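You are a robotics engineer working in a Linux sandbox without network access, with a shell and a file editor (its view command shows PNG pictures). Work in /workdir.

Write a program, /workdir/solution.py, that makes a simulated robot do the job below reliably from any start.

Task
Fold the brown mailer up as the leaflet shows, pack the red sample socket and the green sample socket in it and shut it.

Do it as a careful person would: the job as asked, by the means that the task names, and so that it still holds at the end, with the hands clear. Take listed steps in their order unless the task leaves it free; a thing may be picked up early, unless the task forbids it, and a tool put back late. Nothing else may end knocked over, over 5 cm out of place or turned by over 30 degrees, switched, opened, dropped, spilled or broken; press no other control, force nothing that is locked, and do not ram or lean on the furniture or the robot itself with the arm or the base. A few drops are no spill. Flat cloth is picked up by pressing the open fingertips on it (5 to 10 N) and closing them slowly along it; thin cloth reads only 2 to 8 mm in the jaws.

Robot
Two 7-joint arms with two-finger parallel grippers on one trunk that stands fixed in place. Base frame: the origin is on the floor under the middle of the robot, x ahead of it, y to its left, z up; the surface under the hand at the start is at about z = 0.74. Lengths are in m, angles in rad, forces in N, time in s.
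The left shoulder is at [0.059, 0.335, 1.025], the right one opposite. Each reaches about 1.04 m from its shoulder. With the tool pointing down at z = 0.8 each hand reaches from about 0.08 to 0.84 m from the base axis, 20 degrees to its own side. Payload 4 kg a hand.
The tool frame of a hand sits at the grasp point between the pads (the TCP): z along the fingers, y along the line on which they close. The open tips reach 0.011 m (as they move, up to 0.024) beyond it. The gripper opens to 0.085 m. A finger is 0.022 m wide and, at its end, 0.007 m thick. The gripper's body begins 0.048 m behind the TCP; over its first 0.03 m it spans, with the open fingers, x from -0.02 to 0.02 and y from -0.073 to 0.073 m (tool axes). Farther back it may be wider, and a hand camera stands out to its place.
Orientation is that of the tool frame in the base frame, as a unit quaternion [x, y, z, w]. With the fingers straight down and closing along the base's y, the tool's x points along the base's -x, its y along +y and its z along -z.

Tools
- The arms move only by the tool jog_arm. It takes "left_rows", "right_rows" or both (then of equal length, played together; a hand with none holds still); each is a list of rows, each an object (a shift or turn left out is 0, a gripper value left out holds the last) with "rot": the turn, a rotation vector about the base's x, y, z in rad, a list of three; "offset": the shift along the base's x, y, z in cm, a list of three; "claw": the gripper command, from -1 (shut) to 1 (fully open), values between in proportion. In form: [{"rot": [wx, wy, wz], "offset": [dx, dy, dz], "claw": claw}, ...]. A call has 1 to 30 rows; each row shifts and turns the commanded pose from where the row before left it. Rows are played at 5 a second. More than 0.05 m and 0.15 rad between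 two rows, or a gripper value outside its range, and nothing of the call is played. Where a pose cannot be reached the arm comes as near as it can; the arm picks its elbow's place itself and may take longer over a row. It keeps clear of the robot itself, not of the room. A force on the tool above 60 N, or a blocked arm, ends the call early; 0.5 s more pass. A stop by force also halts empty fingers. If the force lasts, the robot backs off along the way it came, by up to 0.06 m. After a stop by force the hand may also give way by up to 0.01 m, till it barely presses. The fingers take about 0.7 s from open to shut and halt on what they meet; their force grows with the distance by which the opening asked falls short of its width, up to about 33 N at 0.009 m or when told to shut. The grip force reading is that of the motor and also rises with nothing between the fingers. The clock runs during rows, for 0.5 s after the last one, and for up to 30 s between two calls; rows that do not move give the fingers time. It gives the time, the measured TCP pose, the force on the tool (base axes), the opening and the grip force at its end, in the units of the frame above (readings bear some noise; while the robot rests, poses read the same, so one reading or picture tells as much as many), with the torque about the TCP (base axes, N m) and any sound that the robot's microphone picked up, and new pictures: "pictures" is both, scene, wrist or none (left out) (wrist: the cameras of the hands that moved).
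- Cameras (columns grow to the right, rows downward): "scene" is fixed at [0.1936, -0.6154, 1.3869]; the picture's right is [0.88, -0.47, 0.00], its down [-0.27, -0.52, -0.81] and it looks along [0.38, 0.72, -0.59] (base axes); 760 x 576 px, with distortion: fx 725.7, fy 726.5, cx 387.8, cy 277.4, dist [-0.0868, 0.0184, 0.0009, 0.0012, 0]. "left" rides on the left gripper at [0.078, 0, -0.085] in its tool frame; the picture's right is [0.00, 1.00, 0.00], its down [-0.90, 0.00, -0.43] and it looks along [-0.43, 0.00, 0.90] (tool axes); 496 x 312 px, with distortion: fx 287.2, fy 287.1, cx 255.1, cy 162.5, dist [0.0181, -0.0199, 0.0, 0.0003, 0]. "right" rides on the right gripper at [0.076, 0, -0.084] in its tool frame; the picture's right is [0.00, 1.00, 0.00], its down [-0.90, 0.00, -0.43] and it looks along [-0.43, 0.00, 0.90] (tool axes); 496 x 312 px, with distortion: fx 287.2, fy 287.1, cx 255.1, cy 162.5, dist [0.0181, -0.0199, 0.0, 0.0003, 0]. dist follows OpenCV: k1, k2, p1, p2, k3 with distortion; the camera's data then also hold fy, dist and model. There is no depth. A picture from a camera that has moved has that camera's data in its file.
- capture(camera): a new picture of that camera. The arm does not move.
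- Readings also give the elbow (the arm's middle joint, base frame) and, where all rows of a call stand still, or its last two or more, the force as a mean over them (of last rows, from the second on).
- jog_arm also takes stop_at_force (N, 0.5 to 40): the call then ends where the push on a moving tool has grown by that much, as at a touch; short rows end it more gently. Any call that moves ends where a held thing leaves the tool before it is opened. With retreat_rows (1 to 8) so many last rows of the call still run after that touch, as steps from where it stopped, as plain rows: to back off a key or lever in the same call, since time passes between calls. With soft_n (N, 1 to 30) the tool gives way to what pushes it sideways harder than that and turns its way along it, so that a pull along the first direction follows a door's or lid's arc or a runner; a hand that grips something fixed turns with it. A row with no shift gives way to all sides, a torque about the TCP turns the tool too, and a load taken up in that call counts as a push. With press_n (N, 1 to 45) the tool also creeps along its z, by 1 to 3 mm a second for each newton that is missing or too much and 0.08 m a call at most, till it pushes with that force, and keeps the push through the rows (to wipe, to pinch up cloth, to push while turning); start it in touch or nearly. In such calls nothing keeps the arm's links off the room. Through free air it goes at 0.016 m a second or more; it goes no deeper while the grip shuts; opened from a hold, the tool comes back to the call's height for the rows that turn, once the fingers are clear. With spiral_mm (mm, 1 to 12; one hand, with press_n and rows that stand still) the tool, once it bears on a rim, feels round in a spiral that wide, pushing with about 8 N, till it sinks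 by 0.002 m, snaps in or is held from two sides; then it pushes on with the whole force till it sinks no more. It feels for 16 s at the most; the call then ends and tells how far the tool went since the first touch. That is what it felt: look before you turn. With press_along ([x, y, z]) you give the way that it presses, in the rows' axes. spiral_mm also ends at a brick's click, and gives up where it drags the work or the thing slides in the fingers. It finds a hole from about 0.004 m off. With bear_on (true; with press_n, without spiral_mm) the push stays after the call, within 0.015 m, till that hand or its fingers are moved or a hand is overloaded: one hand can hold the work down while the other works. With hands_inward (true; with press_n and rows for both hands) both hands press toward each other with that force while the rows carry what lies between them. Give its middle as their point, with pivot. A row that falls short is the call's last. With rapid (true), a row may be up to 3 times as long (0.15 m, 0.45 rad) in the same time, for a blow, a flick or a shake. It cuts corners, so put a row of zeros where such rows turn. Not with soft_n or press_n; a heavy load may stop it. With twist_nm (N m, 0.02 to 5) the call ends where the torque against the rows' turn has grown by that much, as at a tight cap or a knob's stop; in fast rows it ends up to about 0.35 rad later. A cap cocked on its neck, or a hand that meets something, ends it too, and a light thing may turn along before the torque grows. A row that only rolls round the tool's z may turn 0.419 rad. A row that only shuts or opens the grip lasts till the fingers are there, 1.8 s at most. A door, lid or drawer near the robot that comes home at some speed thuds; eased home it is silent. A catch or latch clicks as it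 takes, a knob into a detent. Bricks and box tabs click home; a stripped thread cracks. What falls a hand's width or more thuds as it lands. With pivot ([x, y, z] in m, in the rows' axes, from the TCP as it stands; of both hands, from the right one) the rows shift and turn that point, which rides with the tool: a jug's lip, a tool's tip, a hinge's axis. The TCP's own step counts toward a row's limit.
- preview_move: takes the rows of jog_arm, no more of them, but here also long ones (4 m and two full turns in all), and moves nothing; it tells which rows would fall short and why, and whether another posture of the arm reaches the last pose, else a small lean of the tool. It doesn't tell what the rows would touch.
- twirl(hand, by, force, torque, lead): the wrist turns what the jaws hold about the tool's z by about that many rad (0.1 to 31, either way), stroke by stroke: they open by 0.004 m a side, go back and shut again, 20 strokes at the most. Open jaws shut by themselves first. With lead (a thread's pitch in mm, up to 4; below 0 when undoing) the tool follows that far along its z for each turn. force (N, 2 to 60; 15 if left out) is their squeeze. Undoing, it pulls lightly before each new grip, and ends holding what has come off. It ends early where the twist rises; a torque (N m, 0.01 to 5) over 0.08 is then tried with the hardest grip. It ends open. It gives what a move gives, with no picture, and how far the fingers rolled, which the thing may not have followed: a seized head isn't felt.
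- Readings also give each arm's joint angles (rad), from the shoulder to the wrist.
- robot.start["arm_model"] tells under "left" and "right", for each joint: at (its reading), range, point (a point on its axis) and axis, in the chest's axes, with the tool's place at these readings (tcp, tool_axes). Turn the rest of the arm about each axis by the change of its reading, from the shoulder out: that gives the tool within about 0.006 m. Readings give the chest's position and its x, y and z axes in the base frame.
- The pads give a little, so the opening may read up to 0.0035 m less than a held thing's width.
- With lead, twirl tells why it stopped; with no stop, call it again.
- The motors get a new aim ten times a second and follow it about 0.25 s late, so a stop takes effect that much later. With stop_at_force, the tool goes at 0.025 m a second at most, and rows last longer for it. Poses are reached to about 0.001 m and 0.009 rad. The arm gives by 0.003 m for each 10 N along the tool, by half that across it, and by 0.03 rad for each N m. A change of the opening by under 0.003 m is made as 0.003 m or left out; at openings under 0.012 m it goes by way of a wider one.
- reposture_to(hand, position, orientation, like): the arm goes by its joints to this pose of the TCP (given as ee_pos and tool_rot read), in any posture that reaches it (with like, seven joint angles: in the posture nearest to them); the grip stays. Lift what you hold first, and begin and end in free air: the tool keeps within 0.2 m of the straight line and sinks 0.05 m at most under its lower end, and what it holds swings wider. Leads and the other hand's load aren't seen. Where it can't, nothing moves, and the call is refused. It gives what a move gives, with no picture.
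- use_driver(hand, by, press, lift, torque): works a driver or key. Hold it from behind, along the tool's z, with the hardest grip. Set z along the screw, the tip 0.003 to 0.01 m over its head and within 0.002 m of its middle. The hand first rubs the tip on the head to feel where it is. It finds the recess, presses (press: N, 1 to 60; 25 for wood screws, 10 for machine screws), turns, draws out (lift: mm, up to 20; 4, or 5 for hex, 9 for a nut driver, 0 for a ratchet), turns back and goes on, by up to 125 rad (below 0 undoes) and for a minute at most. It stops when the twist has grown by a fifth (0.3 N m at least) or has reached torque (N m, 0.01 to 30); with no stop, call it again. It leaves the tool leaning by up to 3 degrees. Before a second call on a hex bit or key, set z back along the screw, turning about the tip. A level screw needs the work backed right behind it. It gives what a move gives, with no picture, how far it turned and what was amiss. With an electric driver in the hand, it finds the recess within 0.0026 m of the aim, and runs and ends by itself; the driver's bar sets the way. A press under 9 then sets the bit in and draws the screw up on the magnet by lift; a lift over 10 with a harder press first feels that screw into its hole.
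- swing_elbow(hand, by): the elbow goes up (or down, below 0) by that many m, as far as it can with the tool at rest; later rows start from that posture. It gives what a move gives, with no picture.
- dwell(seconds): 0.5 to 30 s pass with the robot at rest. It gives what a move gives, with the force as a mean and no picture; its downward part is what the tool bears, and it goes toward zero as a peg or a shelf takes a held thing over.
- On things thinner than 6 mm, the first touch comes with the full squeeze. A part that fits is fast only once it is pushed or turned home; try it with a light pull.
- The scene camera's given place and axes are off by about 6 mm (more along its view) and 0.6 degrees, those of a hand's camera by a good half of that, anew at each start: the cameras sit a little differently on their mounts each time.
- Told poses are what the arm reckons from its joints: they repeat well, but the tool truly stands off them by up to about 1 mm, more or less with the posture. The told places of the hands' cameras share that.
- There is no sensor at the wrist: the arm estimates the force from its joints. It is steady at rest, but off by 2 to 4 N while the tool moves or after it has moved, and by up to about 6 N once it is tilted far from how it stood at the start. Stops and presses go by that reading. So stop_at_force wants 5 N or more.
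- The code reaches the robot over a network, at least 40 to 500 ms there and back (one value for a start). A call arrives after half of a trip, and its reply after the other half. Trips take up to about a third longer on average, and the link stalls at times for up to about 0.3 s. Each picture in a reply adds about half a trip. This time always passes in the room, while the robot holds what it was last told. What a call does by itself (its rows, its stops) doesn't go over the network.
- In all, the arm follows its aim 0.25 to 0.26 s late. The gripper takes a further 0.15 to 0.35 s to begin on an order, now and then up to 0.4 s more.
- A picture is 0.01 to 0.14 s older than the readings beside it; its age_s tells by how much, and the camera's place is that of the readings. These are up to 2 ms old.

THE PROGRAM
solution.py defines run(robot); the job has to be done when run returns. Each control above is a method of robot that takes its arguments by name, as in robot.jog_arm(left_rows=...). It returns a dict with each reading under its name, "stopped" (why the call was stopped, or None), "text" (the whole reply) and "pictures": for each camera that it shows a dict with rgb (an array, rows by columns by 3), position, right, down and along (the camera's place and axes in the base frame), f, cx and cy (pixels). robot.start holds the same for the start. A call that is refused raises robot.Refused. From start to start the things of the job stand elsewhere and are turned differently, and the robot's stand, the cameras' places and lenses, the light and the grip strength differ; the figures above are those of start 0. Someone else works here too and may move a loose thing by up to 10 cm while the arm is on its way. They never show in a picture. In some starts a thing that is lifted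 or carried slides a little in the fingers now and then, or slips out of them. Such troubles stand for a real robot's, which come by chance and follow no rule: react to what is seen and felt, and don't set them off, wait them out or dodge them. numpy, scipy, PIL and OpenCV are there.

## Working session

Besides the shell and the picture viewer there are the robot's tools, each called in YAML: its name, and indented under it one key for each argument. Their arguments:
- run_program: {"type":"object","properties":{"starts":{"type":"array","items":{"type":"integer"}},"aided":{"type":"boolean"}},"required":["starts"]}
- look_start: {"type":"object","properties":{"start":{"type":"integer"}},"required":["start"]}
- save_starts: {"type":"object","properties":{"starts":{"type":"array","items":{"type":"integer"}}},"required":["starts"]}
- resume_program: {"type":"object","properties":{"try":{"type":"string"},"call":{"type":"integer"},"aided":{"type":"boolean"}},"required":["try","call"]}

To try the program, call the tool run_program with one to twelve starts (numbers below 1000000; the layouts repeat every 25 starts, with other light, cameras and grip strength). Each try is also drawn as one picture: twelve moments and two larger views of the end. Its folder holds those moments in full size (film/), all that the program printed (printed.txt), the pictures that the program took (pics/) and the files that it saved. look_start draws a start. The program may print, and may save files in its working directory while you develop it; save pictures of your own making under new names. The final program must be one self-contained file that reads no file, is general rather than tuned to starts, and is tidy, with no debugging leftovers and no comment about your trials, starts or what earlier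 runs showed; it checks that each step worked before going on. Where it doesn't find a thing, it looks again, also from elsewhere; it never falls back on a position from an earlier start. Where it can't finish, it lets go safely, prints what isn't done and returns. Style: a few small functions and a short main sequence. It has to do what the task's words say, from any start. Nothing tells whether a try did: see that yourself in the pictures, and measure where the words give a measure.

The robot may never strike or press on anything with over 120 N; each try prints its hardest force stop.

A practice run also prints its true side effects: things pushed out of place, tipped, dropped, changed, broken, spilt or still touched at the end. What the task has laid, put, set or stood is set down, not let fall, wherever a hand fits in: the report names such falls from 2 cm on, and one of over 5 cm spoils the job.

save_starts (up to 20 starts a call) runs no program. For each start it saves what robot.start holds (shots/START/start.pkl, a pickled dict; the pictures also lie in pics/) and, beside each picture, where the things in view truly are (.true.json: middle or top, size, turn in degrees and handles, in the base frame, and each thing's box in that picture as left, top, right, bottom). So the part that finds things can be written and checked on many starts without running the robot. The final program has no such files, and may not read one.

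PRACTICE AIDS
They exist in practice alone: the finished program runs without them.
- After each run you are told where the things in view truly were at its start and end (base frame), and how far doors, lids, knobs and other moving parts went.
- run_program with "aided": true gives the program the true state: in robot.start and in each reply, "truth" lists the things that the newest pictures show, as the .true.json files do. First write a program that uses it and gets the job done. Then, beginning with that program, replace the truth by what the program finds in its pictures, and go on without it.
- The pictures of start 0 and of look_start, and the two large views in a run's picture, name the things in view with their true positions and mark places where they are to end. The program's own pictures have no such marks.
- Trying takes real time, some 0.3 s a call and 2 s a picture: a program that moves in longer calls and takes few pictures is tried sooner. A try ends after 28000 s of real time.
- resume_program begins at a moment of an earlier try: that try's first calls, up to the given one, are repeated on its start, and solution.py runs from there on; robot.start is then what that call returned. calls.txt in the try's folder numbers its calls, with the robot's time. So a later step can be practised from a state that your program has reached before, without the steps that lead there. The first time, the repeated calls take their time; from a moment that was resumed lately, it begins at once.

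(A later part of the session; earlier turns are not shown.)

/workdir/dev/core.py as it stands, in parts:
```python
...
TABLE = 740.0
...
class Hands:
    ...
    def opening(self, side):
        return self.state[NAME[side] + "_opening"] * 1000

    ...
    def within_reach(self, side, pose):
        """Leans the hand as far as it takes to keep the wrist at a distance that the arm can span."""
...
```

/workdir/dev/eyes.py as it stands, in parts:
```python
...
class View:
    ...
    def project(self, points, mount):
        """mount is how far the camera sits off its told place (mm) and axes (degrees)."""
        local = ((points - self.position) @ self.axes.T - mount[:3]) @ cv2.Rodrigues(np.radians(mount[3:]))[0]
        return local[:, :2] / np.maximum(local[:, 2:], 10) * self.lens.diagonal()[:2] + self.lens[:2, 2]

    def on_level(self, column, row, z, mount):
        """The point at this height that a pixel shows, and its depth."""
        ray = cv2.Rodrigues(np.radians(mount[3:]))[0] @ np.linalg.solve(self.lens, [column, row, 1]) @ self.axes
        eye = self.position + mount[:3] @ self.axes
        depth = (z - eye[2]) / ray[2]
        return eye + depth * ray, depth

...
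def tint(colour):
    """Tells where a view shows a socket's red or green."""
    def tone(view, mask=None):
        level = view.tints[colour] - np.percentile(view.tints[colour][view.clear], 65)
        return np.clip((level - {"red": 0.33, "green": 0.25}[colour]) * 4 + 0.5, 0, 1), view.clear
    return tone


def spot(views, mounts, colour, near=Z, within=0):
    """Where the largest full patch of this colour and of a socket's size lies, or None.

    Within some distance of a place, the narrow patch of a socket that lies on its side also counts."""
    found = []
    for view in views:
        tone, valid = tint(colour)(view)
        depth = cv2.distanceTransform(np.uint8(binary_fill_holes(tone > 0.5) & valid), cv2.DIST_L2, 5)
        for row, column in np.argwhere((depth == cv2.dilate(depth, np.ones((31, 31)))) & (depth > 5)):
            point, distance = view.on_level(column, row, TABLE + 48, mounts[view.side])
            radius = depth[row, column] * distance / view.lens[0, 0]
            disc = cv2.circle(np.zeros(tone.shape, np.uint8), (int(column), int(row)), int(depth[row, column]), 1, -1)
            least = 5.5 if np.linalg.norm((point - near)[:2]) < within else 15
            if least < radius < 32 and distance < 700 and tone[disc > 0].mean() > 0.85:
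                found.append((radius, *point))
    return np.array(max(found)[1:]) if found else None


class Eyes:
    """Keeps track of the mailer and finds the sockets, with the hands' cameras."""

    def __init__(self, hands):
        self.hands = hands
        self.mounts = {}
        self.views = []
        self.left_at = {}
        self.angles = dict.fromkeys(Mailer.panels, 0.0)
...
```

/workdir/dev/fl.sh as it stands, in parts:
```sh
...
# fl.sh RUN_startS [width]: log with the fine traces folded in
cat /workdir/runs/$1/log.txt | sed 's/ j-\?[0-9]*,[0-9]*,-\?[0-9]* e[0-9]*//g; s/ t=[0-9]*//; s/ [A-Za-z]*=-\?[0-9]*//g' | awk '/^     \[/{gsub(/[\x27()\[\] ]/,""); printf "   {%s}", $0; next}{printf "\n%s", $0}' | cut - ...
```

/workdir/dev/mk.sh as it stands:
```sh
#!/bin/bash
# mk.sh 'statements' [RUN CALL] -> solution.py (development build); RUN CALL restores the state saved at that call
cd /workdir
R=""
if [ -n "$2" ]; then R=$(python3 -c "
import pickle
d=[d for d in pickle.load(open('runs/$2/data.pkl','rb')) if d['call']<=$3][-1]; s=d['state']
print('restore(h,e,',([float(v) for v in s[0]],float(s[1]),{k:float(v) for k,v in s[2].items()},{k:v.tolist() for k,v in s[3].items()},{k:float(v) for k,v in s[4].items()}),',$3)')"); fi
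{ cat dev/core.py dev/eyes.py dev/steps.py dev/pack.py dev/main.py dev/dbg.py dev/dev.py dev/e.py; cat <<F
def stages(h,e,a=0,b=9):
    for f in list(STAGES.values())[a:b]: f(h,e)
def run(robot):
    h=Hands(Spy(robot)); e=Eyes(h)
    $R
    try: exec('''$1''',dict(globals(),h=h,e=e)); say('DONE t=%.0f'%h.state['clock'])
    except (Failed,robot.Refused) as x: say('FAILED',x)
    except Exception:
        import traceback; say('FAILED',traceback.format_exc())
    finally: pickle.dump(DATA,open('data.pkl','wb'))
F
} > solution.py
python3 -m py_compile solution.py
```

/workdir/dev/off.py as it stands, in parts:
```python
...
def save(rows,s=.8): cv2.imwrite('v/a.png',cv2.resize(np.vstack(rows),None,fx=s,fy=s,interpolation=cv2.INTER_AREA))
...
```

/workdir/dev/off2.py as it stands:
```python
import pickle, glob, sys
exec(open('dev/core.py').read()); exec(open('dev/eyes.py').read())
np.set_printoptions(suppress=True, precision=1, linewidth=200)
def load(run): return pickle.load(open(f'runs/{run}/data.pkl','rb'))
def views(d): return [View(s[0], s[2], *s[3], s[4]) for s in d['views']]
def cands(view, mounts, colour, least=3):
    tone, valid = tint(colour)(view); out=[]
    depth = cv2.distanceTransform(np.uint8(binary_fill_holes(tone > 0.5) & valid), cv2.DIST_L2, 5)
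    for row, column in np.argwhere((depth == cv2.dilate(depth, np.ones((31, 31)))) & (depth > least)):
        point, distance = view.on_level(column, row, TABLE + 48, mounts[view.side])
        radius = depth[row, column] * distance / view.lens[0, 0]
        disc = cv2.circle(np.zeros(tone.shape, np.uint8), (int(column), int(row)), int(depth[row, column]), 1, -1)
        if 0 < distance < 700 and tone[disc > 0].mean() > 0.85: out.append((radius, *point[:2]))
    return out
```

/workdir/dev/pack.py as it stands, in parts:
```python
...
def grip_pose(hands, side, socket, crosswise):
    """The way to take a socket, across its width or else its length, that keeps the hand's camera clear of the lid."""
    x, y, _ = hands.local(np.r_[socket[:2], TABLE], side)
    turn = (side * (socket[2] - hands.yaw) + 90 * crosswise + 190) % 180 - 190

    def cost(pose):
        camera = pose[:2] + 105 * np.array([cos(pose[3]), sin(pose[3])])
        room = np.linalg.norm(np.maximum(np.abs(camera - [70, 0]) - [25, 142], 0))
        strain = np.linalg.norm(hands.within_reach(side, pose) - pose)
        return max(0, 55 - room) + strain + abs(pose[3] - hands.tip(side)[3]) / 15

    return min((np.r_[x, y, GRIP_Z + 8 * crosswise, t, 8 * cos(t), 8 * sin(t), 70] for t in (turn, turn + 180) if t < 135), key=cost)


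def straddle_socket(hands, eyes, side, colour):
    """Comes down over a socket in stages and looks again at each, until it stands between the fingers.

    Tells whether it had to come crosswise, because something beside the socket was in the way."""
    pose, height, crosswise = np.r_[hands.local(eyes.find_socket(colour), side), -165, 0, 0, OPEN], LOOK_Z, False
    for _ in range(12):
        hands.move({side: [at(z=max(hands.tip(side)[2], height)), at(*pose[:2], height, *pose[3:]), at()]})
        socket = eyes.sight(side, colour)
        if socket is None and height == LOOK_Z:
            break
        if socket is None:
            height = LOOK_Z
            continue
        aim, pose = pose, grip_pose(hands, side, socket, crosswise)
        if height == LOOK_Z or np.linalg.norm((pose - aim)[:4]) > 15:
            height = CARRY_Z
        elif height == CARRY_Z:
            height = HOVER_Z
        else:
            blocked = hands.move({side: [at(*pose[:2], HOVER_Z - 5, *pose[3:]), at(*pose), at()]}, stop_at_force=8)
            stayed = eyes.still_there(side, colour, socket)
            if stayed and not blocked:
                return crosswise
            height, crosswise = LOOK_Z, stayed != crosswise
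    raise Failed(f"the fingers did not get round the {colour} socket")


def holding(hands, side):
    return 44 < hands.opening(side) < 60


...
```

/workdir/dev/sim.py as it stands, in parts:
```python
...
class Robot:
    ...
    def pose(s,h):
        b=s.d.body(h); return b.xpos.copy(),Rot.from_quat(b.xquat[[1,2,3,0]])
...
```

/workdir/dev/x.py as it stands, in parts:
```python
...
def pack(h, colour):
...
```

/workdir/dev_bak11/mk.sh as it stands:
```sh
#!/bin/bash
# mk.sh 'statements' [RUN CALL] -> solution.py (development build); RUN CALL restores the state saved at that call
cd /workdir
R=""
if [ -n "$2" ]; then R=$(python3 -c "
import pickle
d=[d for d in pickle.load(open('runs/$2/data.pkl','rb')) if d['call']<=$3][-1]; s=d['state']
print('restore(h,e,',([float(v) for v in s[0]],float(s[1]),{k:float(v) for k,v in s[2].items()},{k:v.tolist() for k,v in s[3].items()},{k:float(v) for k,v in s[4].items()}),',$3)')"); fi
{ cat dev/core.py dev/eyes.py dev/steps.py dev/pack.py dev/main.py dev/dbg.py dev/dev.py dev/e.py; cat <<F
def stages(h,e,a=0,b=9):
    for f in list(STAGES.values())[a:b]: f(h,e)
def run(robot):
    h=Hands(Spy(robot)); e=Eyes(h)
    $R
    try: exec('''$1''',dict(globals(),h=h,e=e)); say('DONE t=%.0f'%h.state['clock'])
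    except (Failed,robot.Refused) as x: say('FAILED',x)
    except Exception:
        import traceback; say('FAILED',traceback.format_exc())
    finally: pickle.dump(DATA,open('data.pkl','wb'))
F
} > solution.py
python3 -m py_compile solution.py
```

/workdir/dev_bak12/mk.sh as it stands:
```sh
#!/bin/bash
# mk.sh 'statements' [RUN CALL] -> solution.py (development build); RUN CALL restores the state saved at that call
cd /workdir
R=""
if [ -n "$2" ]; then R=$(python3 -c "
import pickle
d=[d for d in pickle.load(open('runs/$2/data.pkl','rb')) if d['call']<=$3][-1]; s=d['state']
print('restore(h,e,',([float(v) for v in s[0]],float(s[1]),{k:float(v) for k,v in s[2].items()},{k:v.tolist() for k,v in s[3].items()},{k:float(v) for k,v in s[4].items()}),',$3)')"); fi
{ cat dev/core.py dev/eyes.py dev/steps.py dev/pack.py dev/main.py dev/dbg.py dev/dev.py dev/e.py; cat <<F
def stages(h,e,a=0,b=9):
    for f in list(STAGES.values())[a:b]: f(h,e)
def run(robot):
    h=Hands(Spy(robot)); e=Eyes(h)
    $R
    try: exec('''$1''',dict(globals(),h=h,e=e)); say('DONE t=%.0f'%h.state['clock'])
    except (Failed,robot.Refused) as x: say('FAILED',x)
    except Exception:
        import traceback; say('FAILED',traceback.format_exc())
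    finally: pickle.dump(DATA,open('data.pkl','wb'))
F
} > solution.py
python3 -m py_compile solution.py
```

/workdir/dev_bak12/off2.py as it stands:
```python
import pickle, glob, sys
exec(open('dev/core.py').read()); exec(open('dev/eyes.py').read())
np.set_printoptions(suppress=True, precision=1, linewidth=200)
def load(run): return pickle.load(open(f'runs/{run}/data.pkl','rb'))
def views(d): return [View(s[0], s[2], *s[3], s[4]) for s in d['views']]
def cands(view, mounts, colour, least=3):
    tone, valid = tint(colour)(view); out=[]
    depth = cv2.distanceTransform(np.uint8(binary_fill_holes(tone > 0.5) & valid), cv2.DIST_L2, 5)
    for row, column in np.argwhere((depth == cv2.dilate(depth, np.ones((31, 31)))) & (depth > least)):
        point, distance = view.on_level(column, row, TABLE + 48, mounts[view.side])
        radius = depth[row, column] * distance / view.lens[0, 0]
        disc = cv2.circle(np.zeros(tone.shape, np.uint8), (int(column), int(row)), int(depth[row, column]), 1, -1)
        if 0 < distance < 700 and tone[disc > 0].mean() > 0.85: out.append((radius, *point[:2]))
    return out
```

resume_program:
  try: "061_start201"
  call: 230
  aided: true

```text
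start 201: the program ran to its end; ended at 1570 s after 669 calls; force stops 0; side effects: none; picture: runs/064_start201/film.png
truly, at the start (base frame, m): brown mailer middle [0.349, 0.032, 0.741], turned -97.0 degrees; red sample socket middle [0.615, 0.235, 0.768], turned -149.0 degrees; brown mailer inside top [0.353, 0.031, 0.743], turned -97.0 degrees; green sample socket middle [0.591, -0.215, 0.768], turned -58.0 degrees; socket lid middle [0.618, 0.231, 0.794], turned to -0.0 degrees (shut 0.0, open 115.0); socket lid middle [0.595, -0.213, 0.794], turned to -0.0 degrees (shut 0.0, open 115.0); caged glass middle [0.463, -0.345, 0.794], turned 0.0 degrees; brown mailer left lid wing middle [0.536, 0.118, 0.741], turned to 0.0 degrees (shut 90.0, open 0.0); brown mailer left back ear middle [0.449, 0.135, 0.741], turned to 0.0 degrees (shut 90.0, open 0.0); brown mailer right lid wing middle [0.51, -0.096, 0.741], turned to 0.0 degrees (shut 90.0, open 0.0); brown mailer right back ear middle [0.422, -0.092, 0.741], turned to 0.0 degrees (shut 90.0, open 0.0); brown mailer left inner wall middle [0.373, 0.233, 0.741], turned to 0.0 degrees (shut 90.0, open 0.0); brown mailer left wall top middle [0.369, 0.196, 0.741], turned to 0.0 degrees (shut 90.0, open 0.0); yellow plug middle [0.444, 0.392, 0.746], turned 90.0 degrees; brown mailer right inner wall middle [0.325, -0.17, 0.741], turned to 0.0 degrees (shut 90.0, open 0.0); brown mailer left outer wall middle [0.364, 0.159, 0.741], turned to -0.0 degrees (shut 90.0, open 0.0)
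truly, at the end (base frame, m): brown mailer middle [0.425, 0.032, 0.741], turned -94.0 degrees; red sample socket middle [0.451, 0.291, 0.769], turned 164.0 degrees; brown mailer inside top [0.429, 0.032, 0.743], turned -94.0 degrees; green sample socket middle [0.591, -0.215, 0.768], turned -58.0 degrees; brown mailer left lid wing middle [0.49, 0.135, 0.863], turned to -0.2 degrees (shut 90.0, open 0.0); brown mailer right lid wing middle [0.474, -0.08, 0.863], turned to -0.0 degrees (shut 90.0, open 0.0); brown mailer tuck flap middle [0.485, 0.027, 0.946], turned to 1.0 degrees (shut 90.0, open 0.0); brown mailer right wall top middle [0.418, -0.058, 0.81], turned to 91.0 degrees (shut 90.0, open 0.0); brown mailer left wall top middle [0.432, 0.122, 0.81], turned to 93.0 degrees (shut 90.0, open 0.0); brown mailer lid middle [0.482, 0.028, 0.863], turned to -1.8 degrees (shut 90.0, open 0.0); brown mailer left outer wall middle [0.432, 0.125, 0.776], turned to 89.6 degrees (shut 90.0, open 0.0); brown mailer right outer wall middle [0.418, -0.061, 0.776], turned to 89.6 degrees (shut 90.0, open 0.0); brown mailer right inner wall middle [0.418, -0.054, 0.776], turned to 88.5 degrees (shut 90.0, open 0.0); brown mailer left inner wall middle [0.431, 0.118, 0.776], turned to 86.4 degrees (shut 90.0, open 0.0); brown mailer left back ear middle [0.462, 0.119, 0.775], turned to 89.5 degrees (shut 90.0, open 0.0); socket lid middle [0.458, 0.316, 0.765], turned to -0.0 degrees (shut 0.0, open 115.0)
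truly, parts that move: socket lid turns from 0 (shut) to 115 (open) degrees: -0 at the start, -0 to -0 on the way, -0 at the end; socket lid turns from 0 (shut) to 115 (open) degrees: -0 at the start, -0 to -0 on the way, -0 at the end; brown mailer left lid wing turns from 90 (shut) to 0 (open) degrees: 0 at the start, -0.9 to 0.4 on the way, -0.2 at the end; brown mailer left back ear turns from 90 (shut) to 0 (open) degrees: 0 at the start, -30.2 to 145.8 on the way, 89.5 at the end; brown mailer right lid wing turns from 90 (shut) to 0 (open) degrees: 0 at the start, -1 to 8.9 on the way, -0 at the end; brown mailer right back ear turns from 90 (shut) to 0 (open) degrees: 0 at the start, -30.2 to 144.8 on the way, 89.5 at the end; brown mailer left inner wall turns from 90 (shut) to 0 (open) degrees: 0 at the start, 0 to 109.6 on the way, 86.4 at the end; brown mailer left wall top turns from 90 (shut) to 0 (open) degrees: 0 at the start, -0.7 to 96.9 on the way, 93 at the end
A step broke off: the fingers did not get round the red socket
A step broke off: the fingers did not get round the red socket
A step broke off: the fingers did not get round the red socket
A step broke off: the fingers did not get round the red socket
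A step broke off: the fingers did not get round the red socket
```

```bash
cd /workdir; grep "SIGHT\|LAID\|TROUBLE\|grip36\|STOPPED\|stopped" runs/064_start201/log.txt | sed 's/ t=[0-9]*//' | cut -c1-140 | head -70
```

```text
SIGHT #238 red z200 (619,231) e(-0.5,1.5,-1)
SIGHT #240 red z126 (618,232) e(-2.4,1.0,-180)
SIGHT #242 red z72 (618,232) e(-2.9,0.8,-179)
SIGHT still True 0.03 (618,232) e(-2.9,0.8,-179)
#245 grip36 l(175,217,25) F(1,1,2) j-19,63,30 e126 o50.0 M(0,-0,1|1,0) 
LAID ([0.421, 0.224, 0.768], 76.0, 0)
SIGHT #260 red z201 (416,226) e(-1.6,-0.5,180)
SIGHT #262 red z125 (417,226) e(-2.2,-0.6,179)
SIGHT #264 red z72 (418,226) e(-3.1,-0.7,179)
SIGHT #266 red z124 (414,226) e(0.7,-0.7,-0)
SIGHT #268 red z125 (417,225) e(-2.5,0.0,179)
SIGHT #270 red z125 (414,227) e(0.6,-0.9,-1)
SIGHT #272 red z126 (417,225) e(-2.6,-0.3,179)
SIGHT #274 red z125 (414,227) e(0.7,-0.8,-0)
SIGHT #276 red z125 (417,225) e(-2.2,-0.3,180)
SIGHT #278 red z73 (418,225) e(-2.9,0.1,180)
SIGHT still True 0.02 (418,225) e(-2.9,0.1,180)
#281 grip36 l(-22,192,26) F(0,1,1) j-66,50,103 e128 o50.0 M(0,0,1|1,0) 
LAID ([0.441, 0.263, 0.768], 113.0, 0)
SIGHT #294 red z200 (437,262) e(-2.7,-0.5,178)
SIGHT #296 red z125 (438,262) e(-3.3,-0.7,179)
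SIGHT #298 red z72 (439,262) e(-4.1,0.2,177)
SIGHT still True 0.03 (439,262) e(-4.1,0.2,177)
#301 grip36 l(-5,231,25) F(-0,0,-0) j-56,45,78 e131 o50.8 M(0,0,1|1,0) 
LAID ([0.451, 0.291, 0.769], 164.0, 108)
SIGHT #347 red z200 (313,397) e(-70.0,-162.2,-161) tilt108 seen[313. 397.  93.  90.] true[0.451, 0.291, 0.769]
SIGHT #349 red z125 (314,387) e(-60.8,-158.1,-159) tilt108 seen[314. 387.  95.  90.] true[0.451, 0.291, 0.769]
SIGHT #351 red z72 (314,381) e(-55.3,-156.5,-164) tilt108 seen[314. 381.  90.  90.] true[0.451, 0.291, 0.769]
SIGHT still False 0.73 (314,381) e(-55.3,-156.5,-164) tilt108 seen[314. 381.  90.  90.] true[0.451, 0.291, 0.769]
SIGHT #355 red z199 (314,388) e(-62.3,-158.2,-159) tilt108 seen[314. 388.  95.  90.] true[0.451, 0.291, 0.769]
SIGHT #357 red z125 (317,393) e(-67.9,-157.0,-170) tilt108 seen[317. 393.  84.  90.] true[0.451, 0.291, 0.769]
SIGHT #359 red z72 (311,382) e(-55.7,-160.3,-163) tilt108 seen[311. 382.  91.  90.] true[0.451, 0.291, 0.769]
SIGHT still False 0.78 (311,382) e(-55.7,-160.3,-163) tilt108 seen[311. 382.  91.  90.] true[0.451, 0.291, 0.769]
SIGHT #363 red z200 (315,389) e(-63.2,-157.5,-164) tilt108 seen[315. 389.  90.  90.] true[0.451, 0.291, 0.769]
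SIGHT #365 red z125 (314,386) e(-60.5,-158.2,-161) tilt108 seen[314. 386.  93.  90.] true[0.451, 0.291, 0.769]
SIGHT #367 red z73 (313,381) e(-54.8,-157.8,-164) tilt108 seen[313. 381.  90.  90.] true[0.451, 0.291, 0.769]
SIGHT still False 0.73 (313,381) e(-54.8,-157.8,-164) tilt108 seen[313. 381.  90.  90.] true[0.451, 0.291, 0.769]
SIGHT #371 red z201 (314,389) e(-62.6,-158.4,-159) tilt108 seen[314. 389.  95.  90.] true[0.451, 0.291, 0.769]
SIGHT #373 red z125 (317,394) e(-69.0,-157.3,-170) tilt108 seen[317. 394.  84.  90.] true[0.451, 0.291, 0.769]
SIGHT #375 red z72 (310,383) e(-56.1,-160.6,-162) tilt108 seen[310. 383.  92.  90.] true[0.451, 0.291, 0.769]
TROUBLE the fingers did not get round the red socket
SIGHT #417 red z200 (314,399) e(-72.3,-161.3,-168) tilt108 seen[314. 399.  86.  90.] true[0.451, 0.291, 0.769]
SIGHT #419 red z126 (313,388) e(-61.2,-159.7,-162) tilt108 seen[313. 388.  92.  90.] true[0.451, 0.291, 0.769]
SIGHT #421 red z72 (312,381) e(-54.5,-158.4,-162) tilt108 seen[312. 381.  92.  90.] true[0.451, 0.291, 0.769]
SIGHT still False 0.76 (312,381) e(-54.5,-158.4,-162) tilt108 seen[312. 381.  92.  90.] true[0.451, 0.291, 0.769]
SIGHT #425 red z200 (315,389) e(-63.3,-158.1,-161) tilt108 seen[315. 389.  93.  90.] true[0.451, 0.291, 0.769]
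SIGHT #427 red z125 (315,386) e(-60.3,-157.4,-160) tilt108 seen[315. 386.  94.  90.] true[0.451, 0.291, 0.769]
SIGHT #429 red z72 None
SIGHT #431 red z201 (316,390) e(-64.9,-156.7,-165) tilt108 seen[316. 390.  89.  90.] true[0.451, 0.291, 0.769]
SIGHT #433 red z124 (314,386) e(-60.3,-157.8,-163) tilt108 seen[314. 386.  91.  90.] true[0.451, 0.291, 0.769]
SIGHT #435 red z72 None
SIGHT #437 red z201 (315,390) e(-64.2,-158.0,-162) tilt108 seen[315. 390.  92.  90.] true[0.451, 0.291, 0.769]
SIGHT #439 red z124 (314,386) e(-60.6,-157.8,-160) tilt108 seen[314. 386.  94.  90.] true[0.451, 0.291, 0.769]
SIGHT #441 red z72 None
TROUBLE the fingers did not get round the red socket
SIGHT #499 red z201 (313,397) e(-70.4,-162.3,-160) tilt108 seen[313. 397.  94.  90.] true[0.451, 0.291, 0.769]
SIGHT #501 red z125 (315,388) e(-62.2,-157.7,-163) tilt108 seen[315. 388.  91.  90.] true[0.451, 0.291, 0.769]
SIGHT #503 red z73 (312,381) e(-54.6,-158.1,-162) tilt108 seen[312. 381.  92.  90.] true[0.451, 0.291, 0.769]
SIGHT still False 0.76 (312,381) e(-54.6,-158.1,-162) tilt108 seen[312. 381.  92.  90.] true[0.451, 0.291, 0.769]
SIGHT #507 red z201 (316,388) e(-62.6,-156.9,-165) tilt108 seen[316. 388.  89.  90.] true[0.451, 0.291, 0.769]
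SIGHT #509 red z125 (313,386) e(-60.1,-158.5,-161) tilt108 seen[313. 386.  93.  90.] true[0.451, 0.291, 0.769]
SIGHT #511 red z72 (313,381) e(-54.7,-157.2,-162) tilt108 seen[313. 381.  92.  90.] true[0.451, 0.291, 0.769]
SIGHT still False 0.73 (313,381) e(-54.7,-157.2,-162) tilt108 seen[313. 381.  92.  90.] true[0.451, 0.291, 0.769]
SIGHT #515 red z200 (316,389) e(-63.1,-157.2,-163) tilt108 seen[316. 389.  91.  90.] true[0.451, 0.291, 0.769]
SIGHT #517 red z126 (314,386) e(-60.5,-158.0,-161) tilt108 seen[314. 386.  93.  90.] true[0.451, 0.291, 0.769]
SIGHT #519 red z72 (313,381) e(-54.7,-157.8,-163) tilt108 seen[313. 381.  91.  90.] true[0.451, 0.291, 0.769]
SIGHT still False 0.73 (313,381) e(-54.7,-157.8,-163) tilt108 seen[313. 381.  91.  90.] true[0.451, 0.291, 0.769]
SIGHT #523 red z200 (315,389) e(-63.1,-157.6,-164) tilt108 seen[315. 389.  90.  90.] true[0.451, 0.291, 0.769]
SIGHT #525 red z126 (314,387) e(-60.6,-158.0,-161) tilt108 seen[314. 387.  93.  90.] true[0.451, 0.291, 0.769]
SIGHT #527 red z72 None
```

```bash
cd /workdir; cat > /tmp/t4.py <<'E'
exec(open('dev/off2.py').read())
from PIL import Image
D=load('064_start201'); ims=[]
for d in D:
    if 305<d['call']<346:
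        m={s:np.array(x) for s,x in d['state'][3].items()}
        for s,v in zip(d['views'],views(d)):
            px=v.project(np.array([[451,291,769.]]),m[v.side])[0]
            if 0<px[0]<496 and 0<px[1]<312:
                im=Image.fromarray(s[2]['rgb']).crop((px[0]-60,px[1]-60,px[0]+60,px[1]+60)).resize((240,240)); ims.append(im)
                print(d['tag'],d['call'],v.position.round(),[tuple(np.round(c).astype(int).tolist()) for c in sorted(cands(v,m,'red',2))[::-1] if np.hypot(c[1]-451,c[2]-291)<60][:1])
W=Image.new('RGB',(240*6,240*2+300))
for i,im in enumerate(ims[:12]): W.paste(im,(240*(i%6),240*(i//6)))
for i,r in enumerate(['056_start200','056_start203','056_start209','061_start205','061_start222']):
    W.paste(Image.open(f'runs/{r}/pics/000_scene.png').resize((288,218)),(288*i,490))
W.save('v/a.png')
import json
print([(j['range']) for j in pickle.load(open(sorted(glob.glob('shots/*/start.pkl'))[0],'rb'))['arm_model']['left']['joints']] if 0 else pickle.load(open(sorted(glob.glob('shots/*/start.pkl'))[0],'rb'))['arm_model']['left'])
E
python3 /tmp/t4.py | cut -c1-900
```

```text
 313 [ 354.  203. 1088.] [(7, 462, 323)]
 313 [ 327. -126. 1088.] []
 313 [ 507.  221. 1076.] [(7, 456, 321)]
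 313 [ 473. -169. 1076.] []
scan red 329 [ 468.  240. 1088.] [(7, 463, 321)]
scan red 329 [ 582.  293. 1088.] [(7, 458, 321)]
scan red 329 [ 315.  307. 1083.] [(7, 464, 319)]
scan red 345 [ 468.  240. 1087.] [(7, 461, 322)]
scan red 345 [ 583.  293. 1087.] [(7, 456, 322)]
scan red 345 [ 315.  307. 1082.] [(7, 463, 319)]
{'at': [-0.10629, 0.36861, -0.45361, 1.50622, 0.16476, 1.30428, 2.77664], 'range': [[-3.05433, 3.05433], [-2.19911, 2.19911], [-3.05433, 3.05433], [0.03491, 2.53073], [-3.05433, 3.05433], [-2.04204, 2.04204], [-3.05433, 3.05433]], 'point': [[0.06, 0.33, -0.1284], [0.0594, 0.3353, 0.0], [0.1341, 0.3497, 0.1962], [0.2075, 0.3518, 0.3935], [0.3935, 0.2742, 0.3397], [0.4889, 0.2376, 0.3118], [0.4889, 0.2375, 0.1444]], 'axis': [[0.0, 0.0, -1.0], [-0.1061, 0.9944, 0.0], [0.3583, 0.0382, 0.9328], [0.3111, 0.9372, -0.1579], [0.9015, -0.3436, -0.263], [0.3562, 0.9344, 0.0004], [0.0004, 0.0002, -1.0]], 'slides': [False, False, False, False, False, False, False], 'tcp': [0.489, 0.2375, 0.0023], 'tool_axes': [[-1.0, -0.0007, -0.0004], [-0.0007, 1.0, 0.0002], [0.0004, 0.0002, -1.0]]}
```

View /workdir/v/a.png

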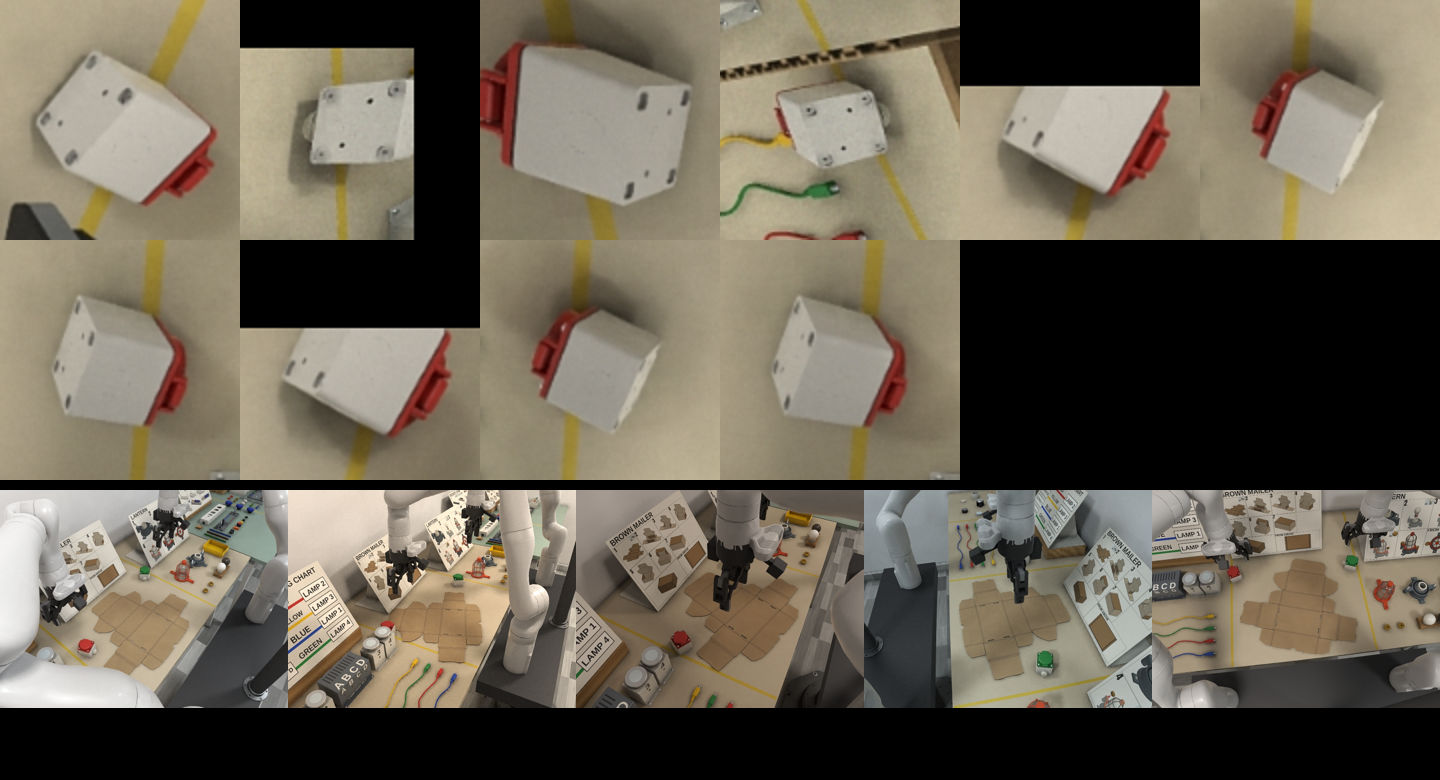

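```bash
cd /workdir; cat > /tmp/t5.py <<'E'
exec(open('dev/off2.py').read())
def pale(v,m,x,y):
    px=v.project(np.array([[x,y,TABLE+48.]]),m[v.side])[0]; _,dist=v.on_level(*px,TABLE+48,m[v.side])
    away=np.hypot(*(np.indices(v.warmth.shape)-px[::-1,None,None]))*dist/v.lens[0,0]
    ring=v.plain&(away>50)&(away<90)
    if ring.sum()<50: return 0
    level=np.median(v.warmth[ring])
    return [float(np.mean(v.warmth[v.clear&(away<45)]<level-t)) for t in (.08,.12)]
T=[];F=[]
for run in ['064_start201','063_start220','061_start220']+[r[5:] for r in sorted(glob.glob('runs/056_*'))]:
    D=load(run); k=0
    for d in D:
        if not d['tag'].startswith(('flat','lock','scan','socket','pack')) and d['tag']: continue
        k+=1
        if k>24: break
        if run=='061_start220' and d['call']<255 or run=='064_start201' and d['call']<305: k=0; continue
        m={s:np.array(x) for s,x in d['state'][3].items()}
        for c in ('red','green'):
            t=d['angles'].get(c+' sample socket')
            if t is None: continue
            for v in views(d):
                seen=[]
                for r,x,y in sorted(cands(v,m,c))[::-1]:
                    if r<5 or r>15 or any(np.hypot(x-a,y-b)<40 for a,b in seen): continue
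                    seen.append((x,y)); true=np.hypot(x-t['centre'][0]*1000,y-t['centre'][1]*1000)<60
                    if true and t['tilt']<45: continue
                    p=pale(v,m,x,y)
                    if p: (T if true else F).append((round(p[0],2),round(p[1],2),round(r),c,run,d['call'],round(x),round(y)))
print(len(T),len(F))
print([t[:3] for t in sorted(T)])
for x in [f for f in sorted(F)[::-1] if (f[3]=='red')==(f[7]>0)][:14]: print('F',x)
for x in [f for f in sorted(F)[::-1] if (f[3]=='red')!=(f[7]>0)][:8]: print('G',x)
E
time python3 /tmp/t5.py
```

```text
43 813
[(0.03, 0.02, 7), (0.03, 0.03, 7), (0.04, 0.04, 5), (0.06, 0.06, 7), (0.07, 0.06, 7), (0.22, 0.18, 10), (0.23, 0.2, 10), (0.23, 0.21, 10), (0.23, 0.22, 11), (0.24, 0.21, 10), (0.24, 0.21, 10), (0.25, 0.23, 7), (0.25, 0.24, 7), (0.25, 0.24, 7), (0.25, 0.24, 7), (0.26, 0.24, 7), (0.26, 0.24, 11), (0.26, 0.24, 11), (0.27, 0.23, 7), (0.27, 0.24, 11), (0.28, 0.24, 8), (0.28, 0.26, 8), (0.28, 0.27, 8), (0.28, 0.27, 8), (0.29, 0.25, 9), (0.29, 0.25, 9), (0.29, 0.26, 7), (0.29, 0.26, 7), (0.29, 0.26, 8), (0.29, 0.26, 9), (0.29, 0.27, 7), (0.29, 0.27, 7), (0.29, 0.27, 8), (0.29, 0.27, 8), (0.29, 0.28, 7), (0.29, 0.28, 7), (0.29, 0.28, 7), (0.3, 0.29, 7), (0.31, 0.28, 9), (0.33, 0.32, 7), (0.33, 0.32, 7), (0.45, 0.43, 7), (0.45, 0.43, 7)]
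F (0.47, 0.44, 8, 'green', '064_start201', 415, 398, -732)
F (0.47, 0.44, 8, 'green', '064_start201', 399, 398, -732)
F (0.46, 0.43, 8, 'green', '064_start201', 345, 397, -733)
F (0.19, 0.18, 8, 'red', '056_start211', 314, 317, 328)
F (0.19, 0.18, 8, 'red', '056_start211', 243, 316, 329)
F (0.17, 0.16, 8, 'red', '056_start211', 292, 317, 324)
F (0.17, 0.16, 8, 'red', '056_start211', 268, 317, 324)
F (0.16, 0.15, 7, 'red', '056_start203', 219, 313, 472)
F (0.16, 0.14, 7, 'red', '064_start201', 329, 370, 380)
F (0.15, 0.14, 7, 'red', '064_start201', 399, 370, 380)
F (0.15, 0.14, 7, 'red', '056_start203', 333, 314, 465)
F (0.15, 0.14, 7, 'red', '056_start203', 307, 314, 465)
F (0.15, 0.14, 7, 'red', '056_start203', 282, 314, 465)
F (0.15, 0.14, 7, 'red', '056_start203', 246, 313, 467)
G (0.99, 0.99, 5, 'green', '056_start203', 263, 724, 734)
G (0.76, 0.74, 5, 'red', '056_start206', 209, 751, -532)
G (0.63, 0.61, 8, 'red', '056_start211', 243, 393, -311)
G (0.61, 0.57, 8, 'red', '056_start212', 176, 571, -265)
G (0.6, 0.56, 5, 'red', '056_start212', 176, 526, -246)
G (0.59, 0.57, 7, 'red', '056_start209', 191, 508, -198)
G (0.56, 0.53, 5, 'red', '056_start203', 219, 373, -162)
G (0.54, 0.51, 6, 'red', '056_start218', 272, 449, -181)
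real	0m18.996s
user	0m18.836s
sys	0m1.668s
```

```bash
cd /workdir; python3 - <<'E'
def sub(p, *pairs):
    s=open(p).read()
    for a,b in pairs:
        assert a in s, a
        s=s.replace(a,b)
    open(p,'w').write(s)
s=open('dev/eyes.py').read(); a=s.index('def spot('); b=s.index('class Eyes')
s=s[:a]+'''def spot(views, mounts, colour, near=Z, within=0):
    """Where the largest full, round patch of this colour and of a socket's size lies, or None.

    Within some distance of a place, the narrow patch of a lying socket also counts, by the pale body beside it."""
    found = []
    for view in views:
        tone, valid = tint(colour)(view)
        depth = cv2.distanceTransform(np.uint8(binary_fill_holes(tone > 0.5) & valid), cv2.DIST_L2, 5)
        for row, column in np.argwhere((depth == cv2.dilate(depth, np.ones((31, 31)))) & (depth > 5)):
            point, distance = view.on_level(column, row, TABLE + 48, mounts[view.side])
            scale = distance / view.lens[0, 0]
            radius = depth[row, column] * scale
            away = np.hypot(np.arange(tone.shape[0])[:, None] - row, np.arange(tone.shape[1]) - column) * scale
            if not 5 < radius < 32 or distance > 700 or tone[away <= radius].mean() < 0.85:
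                continue
            if radius > 15:
                found.append((radius, *point))
            elif np.linalg.norm((point - near)[:2]) < within:
                pale = view.warmth < np.median(view.warmth[view.plain & (away < 120)]) - 0.1
                found.append((pale[valid & (away < 45)].mean(), *point))
    return np.array(max(found)[1:]) if found else None


'''+s[b:]
open('dev/eyes.py','w').write(s)
sub('dev/pack.py',
('+ 90 * crosswise + 190) % 180 - 190','+ 90 * crosswise + 210) % 180 - 210'),
('''        strain = np.linalg.norm(hands.within_reach(side, pose) - pose)
''','''        strain = np.linalg.norm(hands.within_reach(side, pose) - pose) + 10 * max(0, abs(pose[3] + 30) - 158)
'''),
(' for t in (turn, turn + 180) if t < 135), key=cost)',' for t in (turn, turn + 180)), key=cost)'),
('''Tells whether it had to come crosswise, because something beside the socket was in the way."""''','''Tells whether it has an upright socket by its hinge, because something beside the socket was in the way."""'''),
('''                return crosswise
''','''                return crosswise and not socket[3]
'''),
('return 44 < hands.opening(side) < 60','return 44 < hands.opening(side) < 68'))
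E
cat > /tmp/t6.py <<'E'
exec(open('dev/off2.py').read())
import importlib.util
old={}; exec(open('dev_bak12/core.py').read()+open('dev_bak12/eyes.py').read(), old)
n=bad=0
for run in ['064_start201','063_start220','061_start220']+[r[5:] for r in sorted(glob.glob('runs/056_*'))][::2]:
    k=0
    for d in load(run):
        m={s:np.array(x) for s,x in d['state'][3].items()}
        for c in ('red','green'):
            t=d['angles'].get(c+' sample socket')
            if t is None: continue
            if t['tilt']>45:
                k+=1
                if k>5: continue
                V=views(d); T=np.array(t['centre'])*1000
                p=spot(V,m,c,T+[-60,60,0],150); print(run,d['tag'],d['call'],None if p is None else (p-T)[:2])
            elif d['tag'].startswith(('flat','lock','scan','socket','pack')):
                V=views(d); a=spot(V,m,c); b=old['spot'](V,m,c); n+=1
                if (a is None)!=(b is None) or a is not None and np.abs(a-b).max()>3: bad+=1; print('DIFF',run,d['tag'],d['call'],a,b)
print(n,bad)
E
time python3 /tmp/t6.py
```

```text
064_start201  313 [ 4.9 30.5]
064_start201 scan red 329 [ 5.9 32.2]
064_start201 scan red 345 [ 8.  31.5]
064_start201 socket red 347 [ 4.1 29.3]
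064_start201 socket red 349 [-115.2   81.2]
063_start220  291 None
063_start220 scan red 295 [  2.6 -28.1]
063_start220 socket red 297 [ -4. -23.]
063_start220  307 None
063_start220 scan red 311 [ -0.7 -28.9]
061_start220 pack_socket red 260 [-15.  -41.8]
061_start220 socket red 262 [-23.3 -20.1]
061_start220 pack_socket red 272 [ -6.5 -46.3]
061_start220 socket red 274 [-10.3 -23.1]
061_start220 pack_socket red 284 [-14.3 -42.5]
388 0
real	0m20.503s
user	0m20.831s
sys	0m1.021s
```

```bash
cd /workdir; sed -i 's/for a in ((-180, 0, 62).*/for a in ((-90, 0, 62), (-180, 0, 80, -5, 215, 75), (-180, -70, 20, -5, 215, 75), (-135, 0, 70, -5, 200, 75), (-40, 20, 65, -5, 200, 70)):/' dev/e.py; dev/mk.sh 'expA(h,e)' 061_start201 230
```

```text
(no output)
```

resume_program:
  try: "061_start201"
  call: 230
  aided: true

```text
start 201: the program ran to its end; ended at 1628 s after 761 calls; force stops 0; side effects: none; picture: runs/065_start201/film.png
truly, at the start (base frame, m): brown mailer middle [0.349, 0.032, 0.741], turned -97.0 degrees; red sample socket middle [0.615, 0.235, 0.768], turned -149.0 degrees; brown mailer inside top [0.353, 0.031, 0.743], turned -97.0 degrees; green sample socket middle [0.591, -0.215, 0.768], turned -58.0 degrees; socket lid middle [0.618, 0.231, 0.794], turned to -0.0 degrees (shut 0.0, open 115.0); socket lid middle [0.595, -0.213, 0.794], turned to -0.0 degrees (shut 0.0, open 115.0); caged glass middle [0.463, -0.345, 0.794], turned 0.0 degrees; brown mailer left lid wing middle [0.536, 0.118, 0.741], turned to 0.0 degrees (shut 90.0, open 0.0); brown mailer left back ear middle [0.449, 0.135, 0.741], turned to 0.0 degrees (shut 90.0, open 0.0); brown mailer right lid wing middle [0.51, -0.096, 0.741], turned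 to 0.0 degrees (shut 90.0, open 0.0); brown mailer right back ear middle [0.422, -0.092, 0.741], turned to 0.0 degrees (shut 90.0, open 0.0); brown mailer left inner wall middle [0.373, 0.233, 0.741], turned to 0.0 degrees (shut 90.0, open 0.0); brown mailer left wall top middle [0.369, 0.196, 0.741], turned to 0.0 degrees (shut 90.0, open 0.0); yellow plug middle [0.444, 0.392, 0.746], turned 90.0 degrees; brown mailer right inner wall middle [0.325, -0.17, 0.741], turned to 0.0 degrees (shut 90.0, open 0.0); brown mailer left outer wall middle [0.364, 0.159, 0.741], turned to -0.0 degrees (shut 90.0, open 0.0)
truly, at the end (base frame, m): brown mailer middle [0.425, 0.032, 0.741], turned -94.0 degrees; red sample socket middle [0.419, 0.346, 0.769], turned 178.0 degrees; brown mailer inside top [0.429, 0.032, 0.743], turned -94.0 degrees; green sample socket middle [0.591, -0.215, 0.768], turned -58.0 degrees; brown mailer left lid wing middle [0.49, 0.135, 0.863], turned to -0.2 degrees (shut 90.0, open 0.0); brown mailer right lid wing middle [0.474, -0.08, 0.863], turned to -0.0 degrees (shut 90.0, open 0.0); brown mailer tuck flap middle [0.485, 0.027, 0.946], turned to 1.0 degrees (shut 90.0, open 0.0); brown mailer right wall top middle [0.418, -0.058, 0.81], turned to 91.0 degrees (shut 90.0, open 0.0); brown mailer left wall top middle [0.432, 0.122, 0.81], turned to 93.0 degrees (shut 90.0, open 0.0); brown mailer lid middle [0.482, 0.028, 0.863], turned to -1.8 degrees (shut 90.0, open 0.0); brown mailer right outer wall middle [0.418, -0.061, 0.776], turned to 89.6 degrees (shut 90.0, open 0.0); brown mailer left outer wall middle [0.432, 0.125, 0.776], turned to 89.6 degrees (shut 90.0, open 0.0); brown mailer right inner wall middle [0.418, -0.054,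 0.776], turned to 88.5 degrees (shut 90.0, open 0.0); brown mailer left inner wall middle [0.431, 0.118, 0.776], turned to 86.4 degrees (shut 90.0, open 0.0); brown mailer left back ear middle [0.462, 0.119, 0.775], turned to 89.5 degrees (shut 90.0, open 0.0); brown mailer front wall middle [0.371, 0.036, 0.776], turned to 90.0 degrees (shut 90.0, open 0.0)
truly, parts that move: socket lid turns from 0 (shut) to 115 (open) degrees: -0 at the start, -0 to -0 on the way, -0 at the end; socket lid turns from 0 (shut) to 115 (open) degrees: -0 at the start, -0 to -0 on the way, -0 at the end; brown mailer left lid wing turns from 90 (shut) to 0 (open) degrees: 0 at the start, -0.2 to 0 on the way, -0.2 at the end; brown mailer left back ear turns from 90 (shut) to 0 (open) degrees: 0 at the start, 0 to 89.5 on the way, 89.5 at the end; brown mailer right lid wing turns from 90 (shut) to 0 (open) degrees: 0 at the start, 0 to 0 on the way, -0 at the end; brown mailer right back ear turns from 90 (shut) to 0 (open) degrees: 0 at the start, 0 to 89.5 on the way, 89.5 at the end; brown mailer left inner wall turns from 90 (shut) to 0 (open) degrees: 0 at the start, 0 to 86.4 on the way, 86.4 at the end; brown mailer left wall top turns from 90 (shut) to 0 (open) degrees: 0 at the start, 0 to 93 on the way, 93 at the end
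A step broke off: the fingers did not get round the red socket
A step broke off: the fingers did not get round the red socket
A step broke off: the fingers did not get round the red socket
A step broke off: the fingers did not get round the red socket
A step broke off: the fingers did not get round the red socket
```

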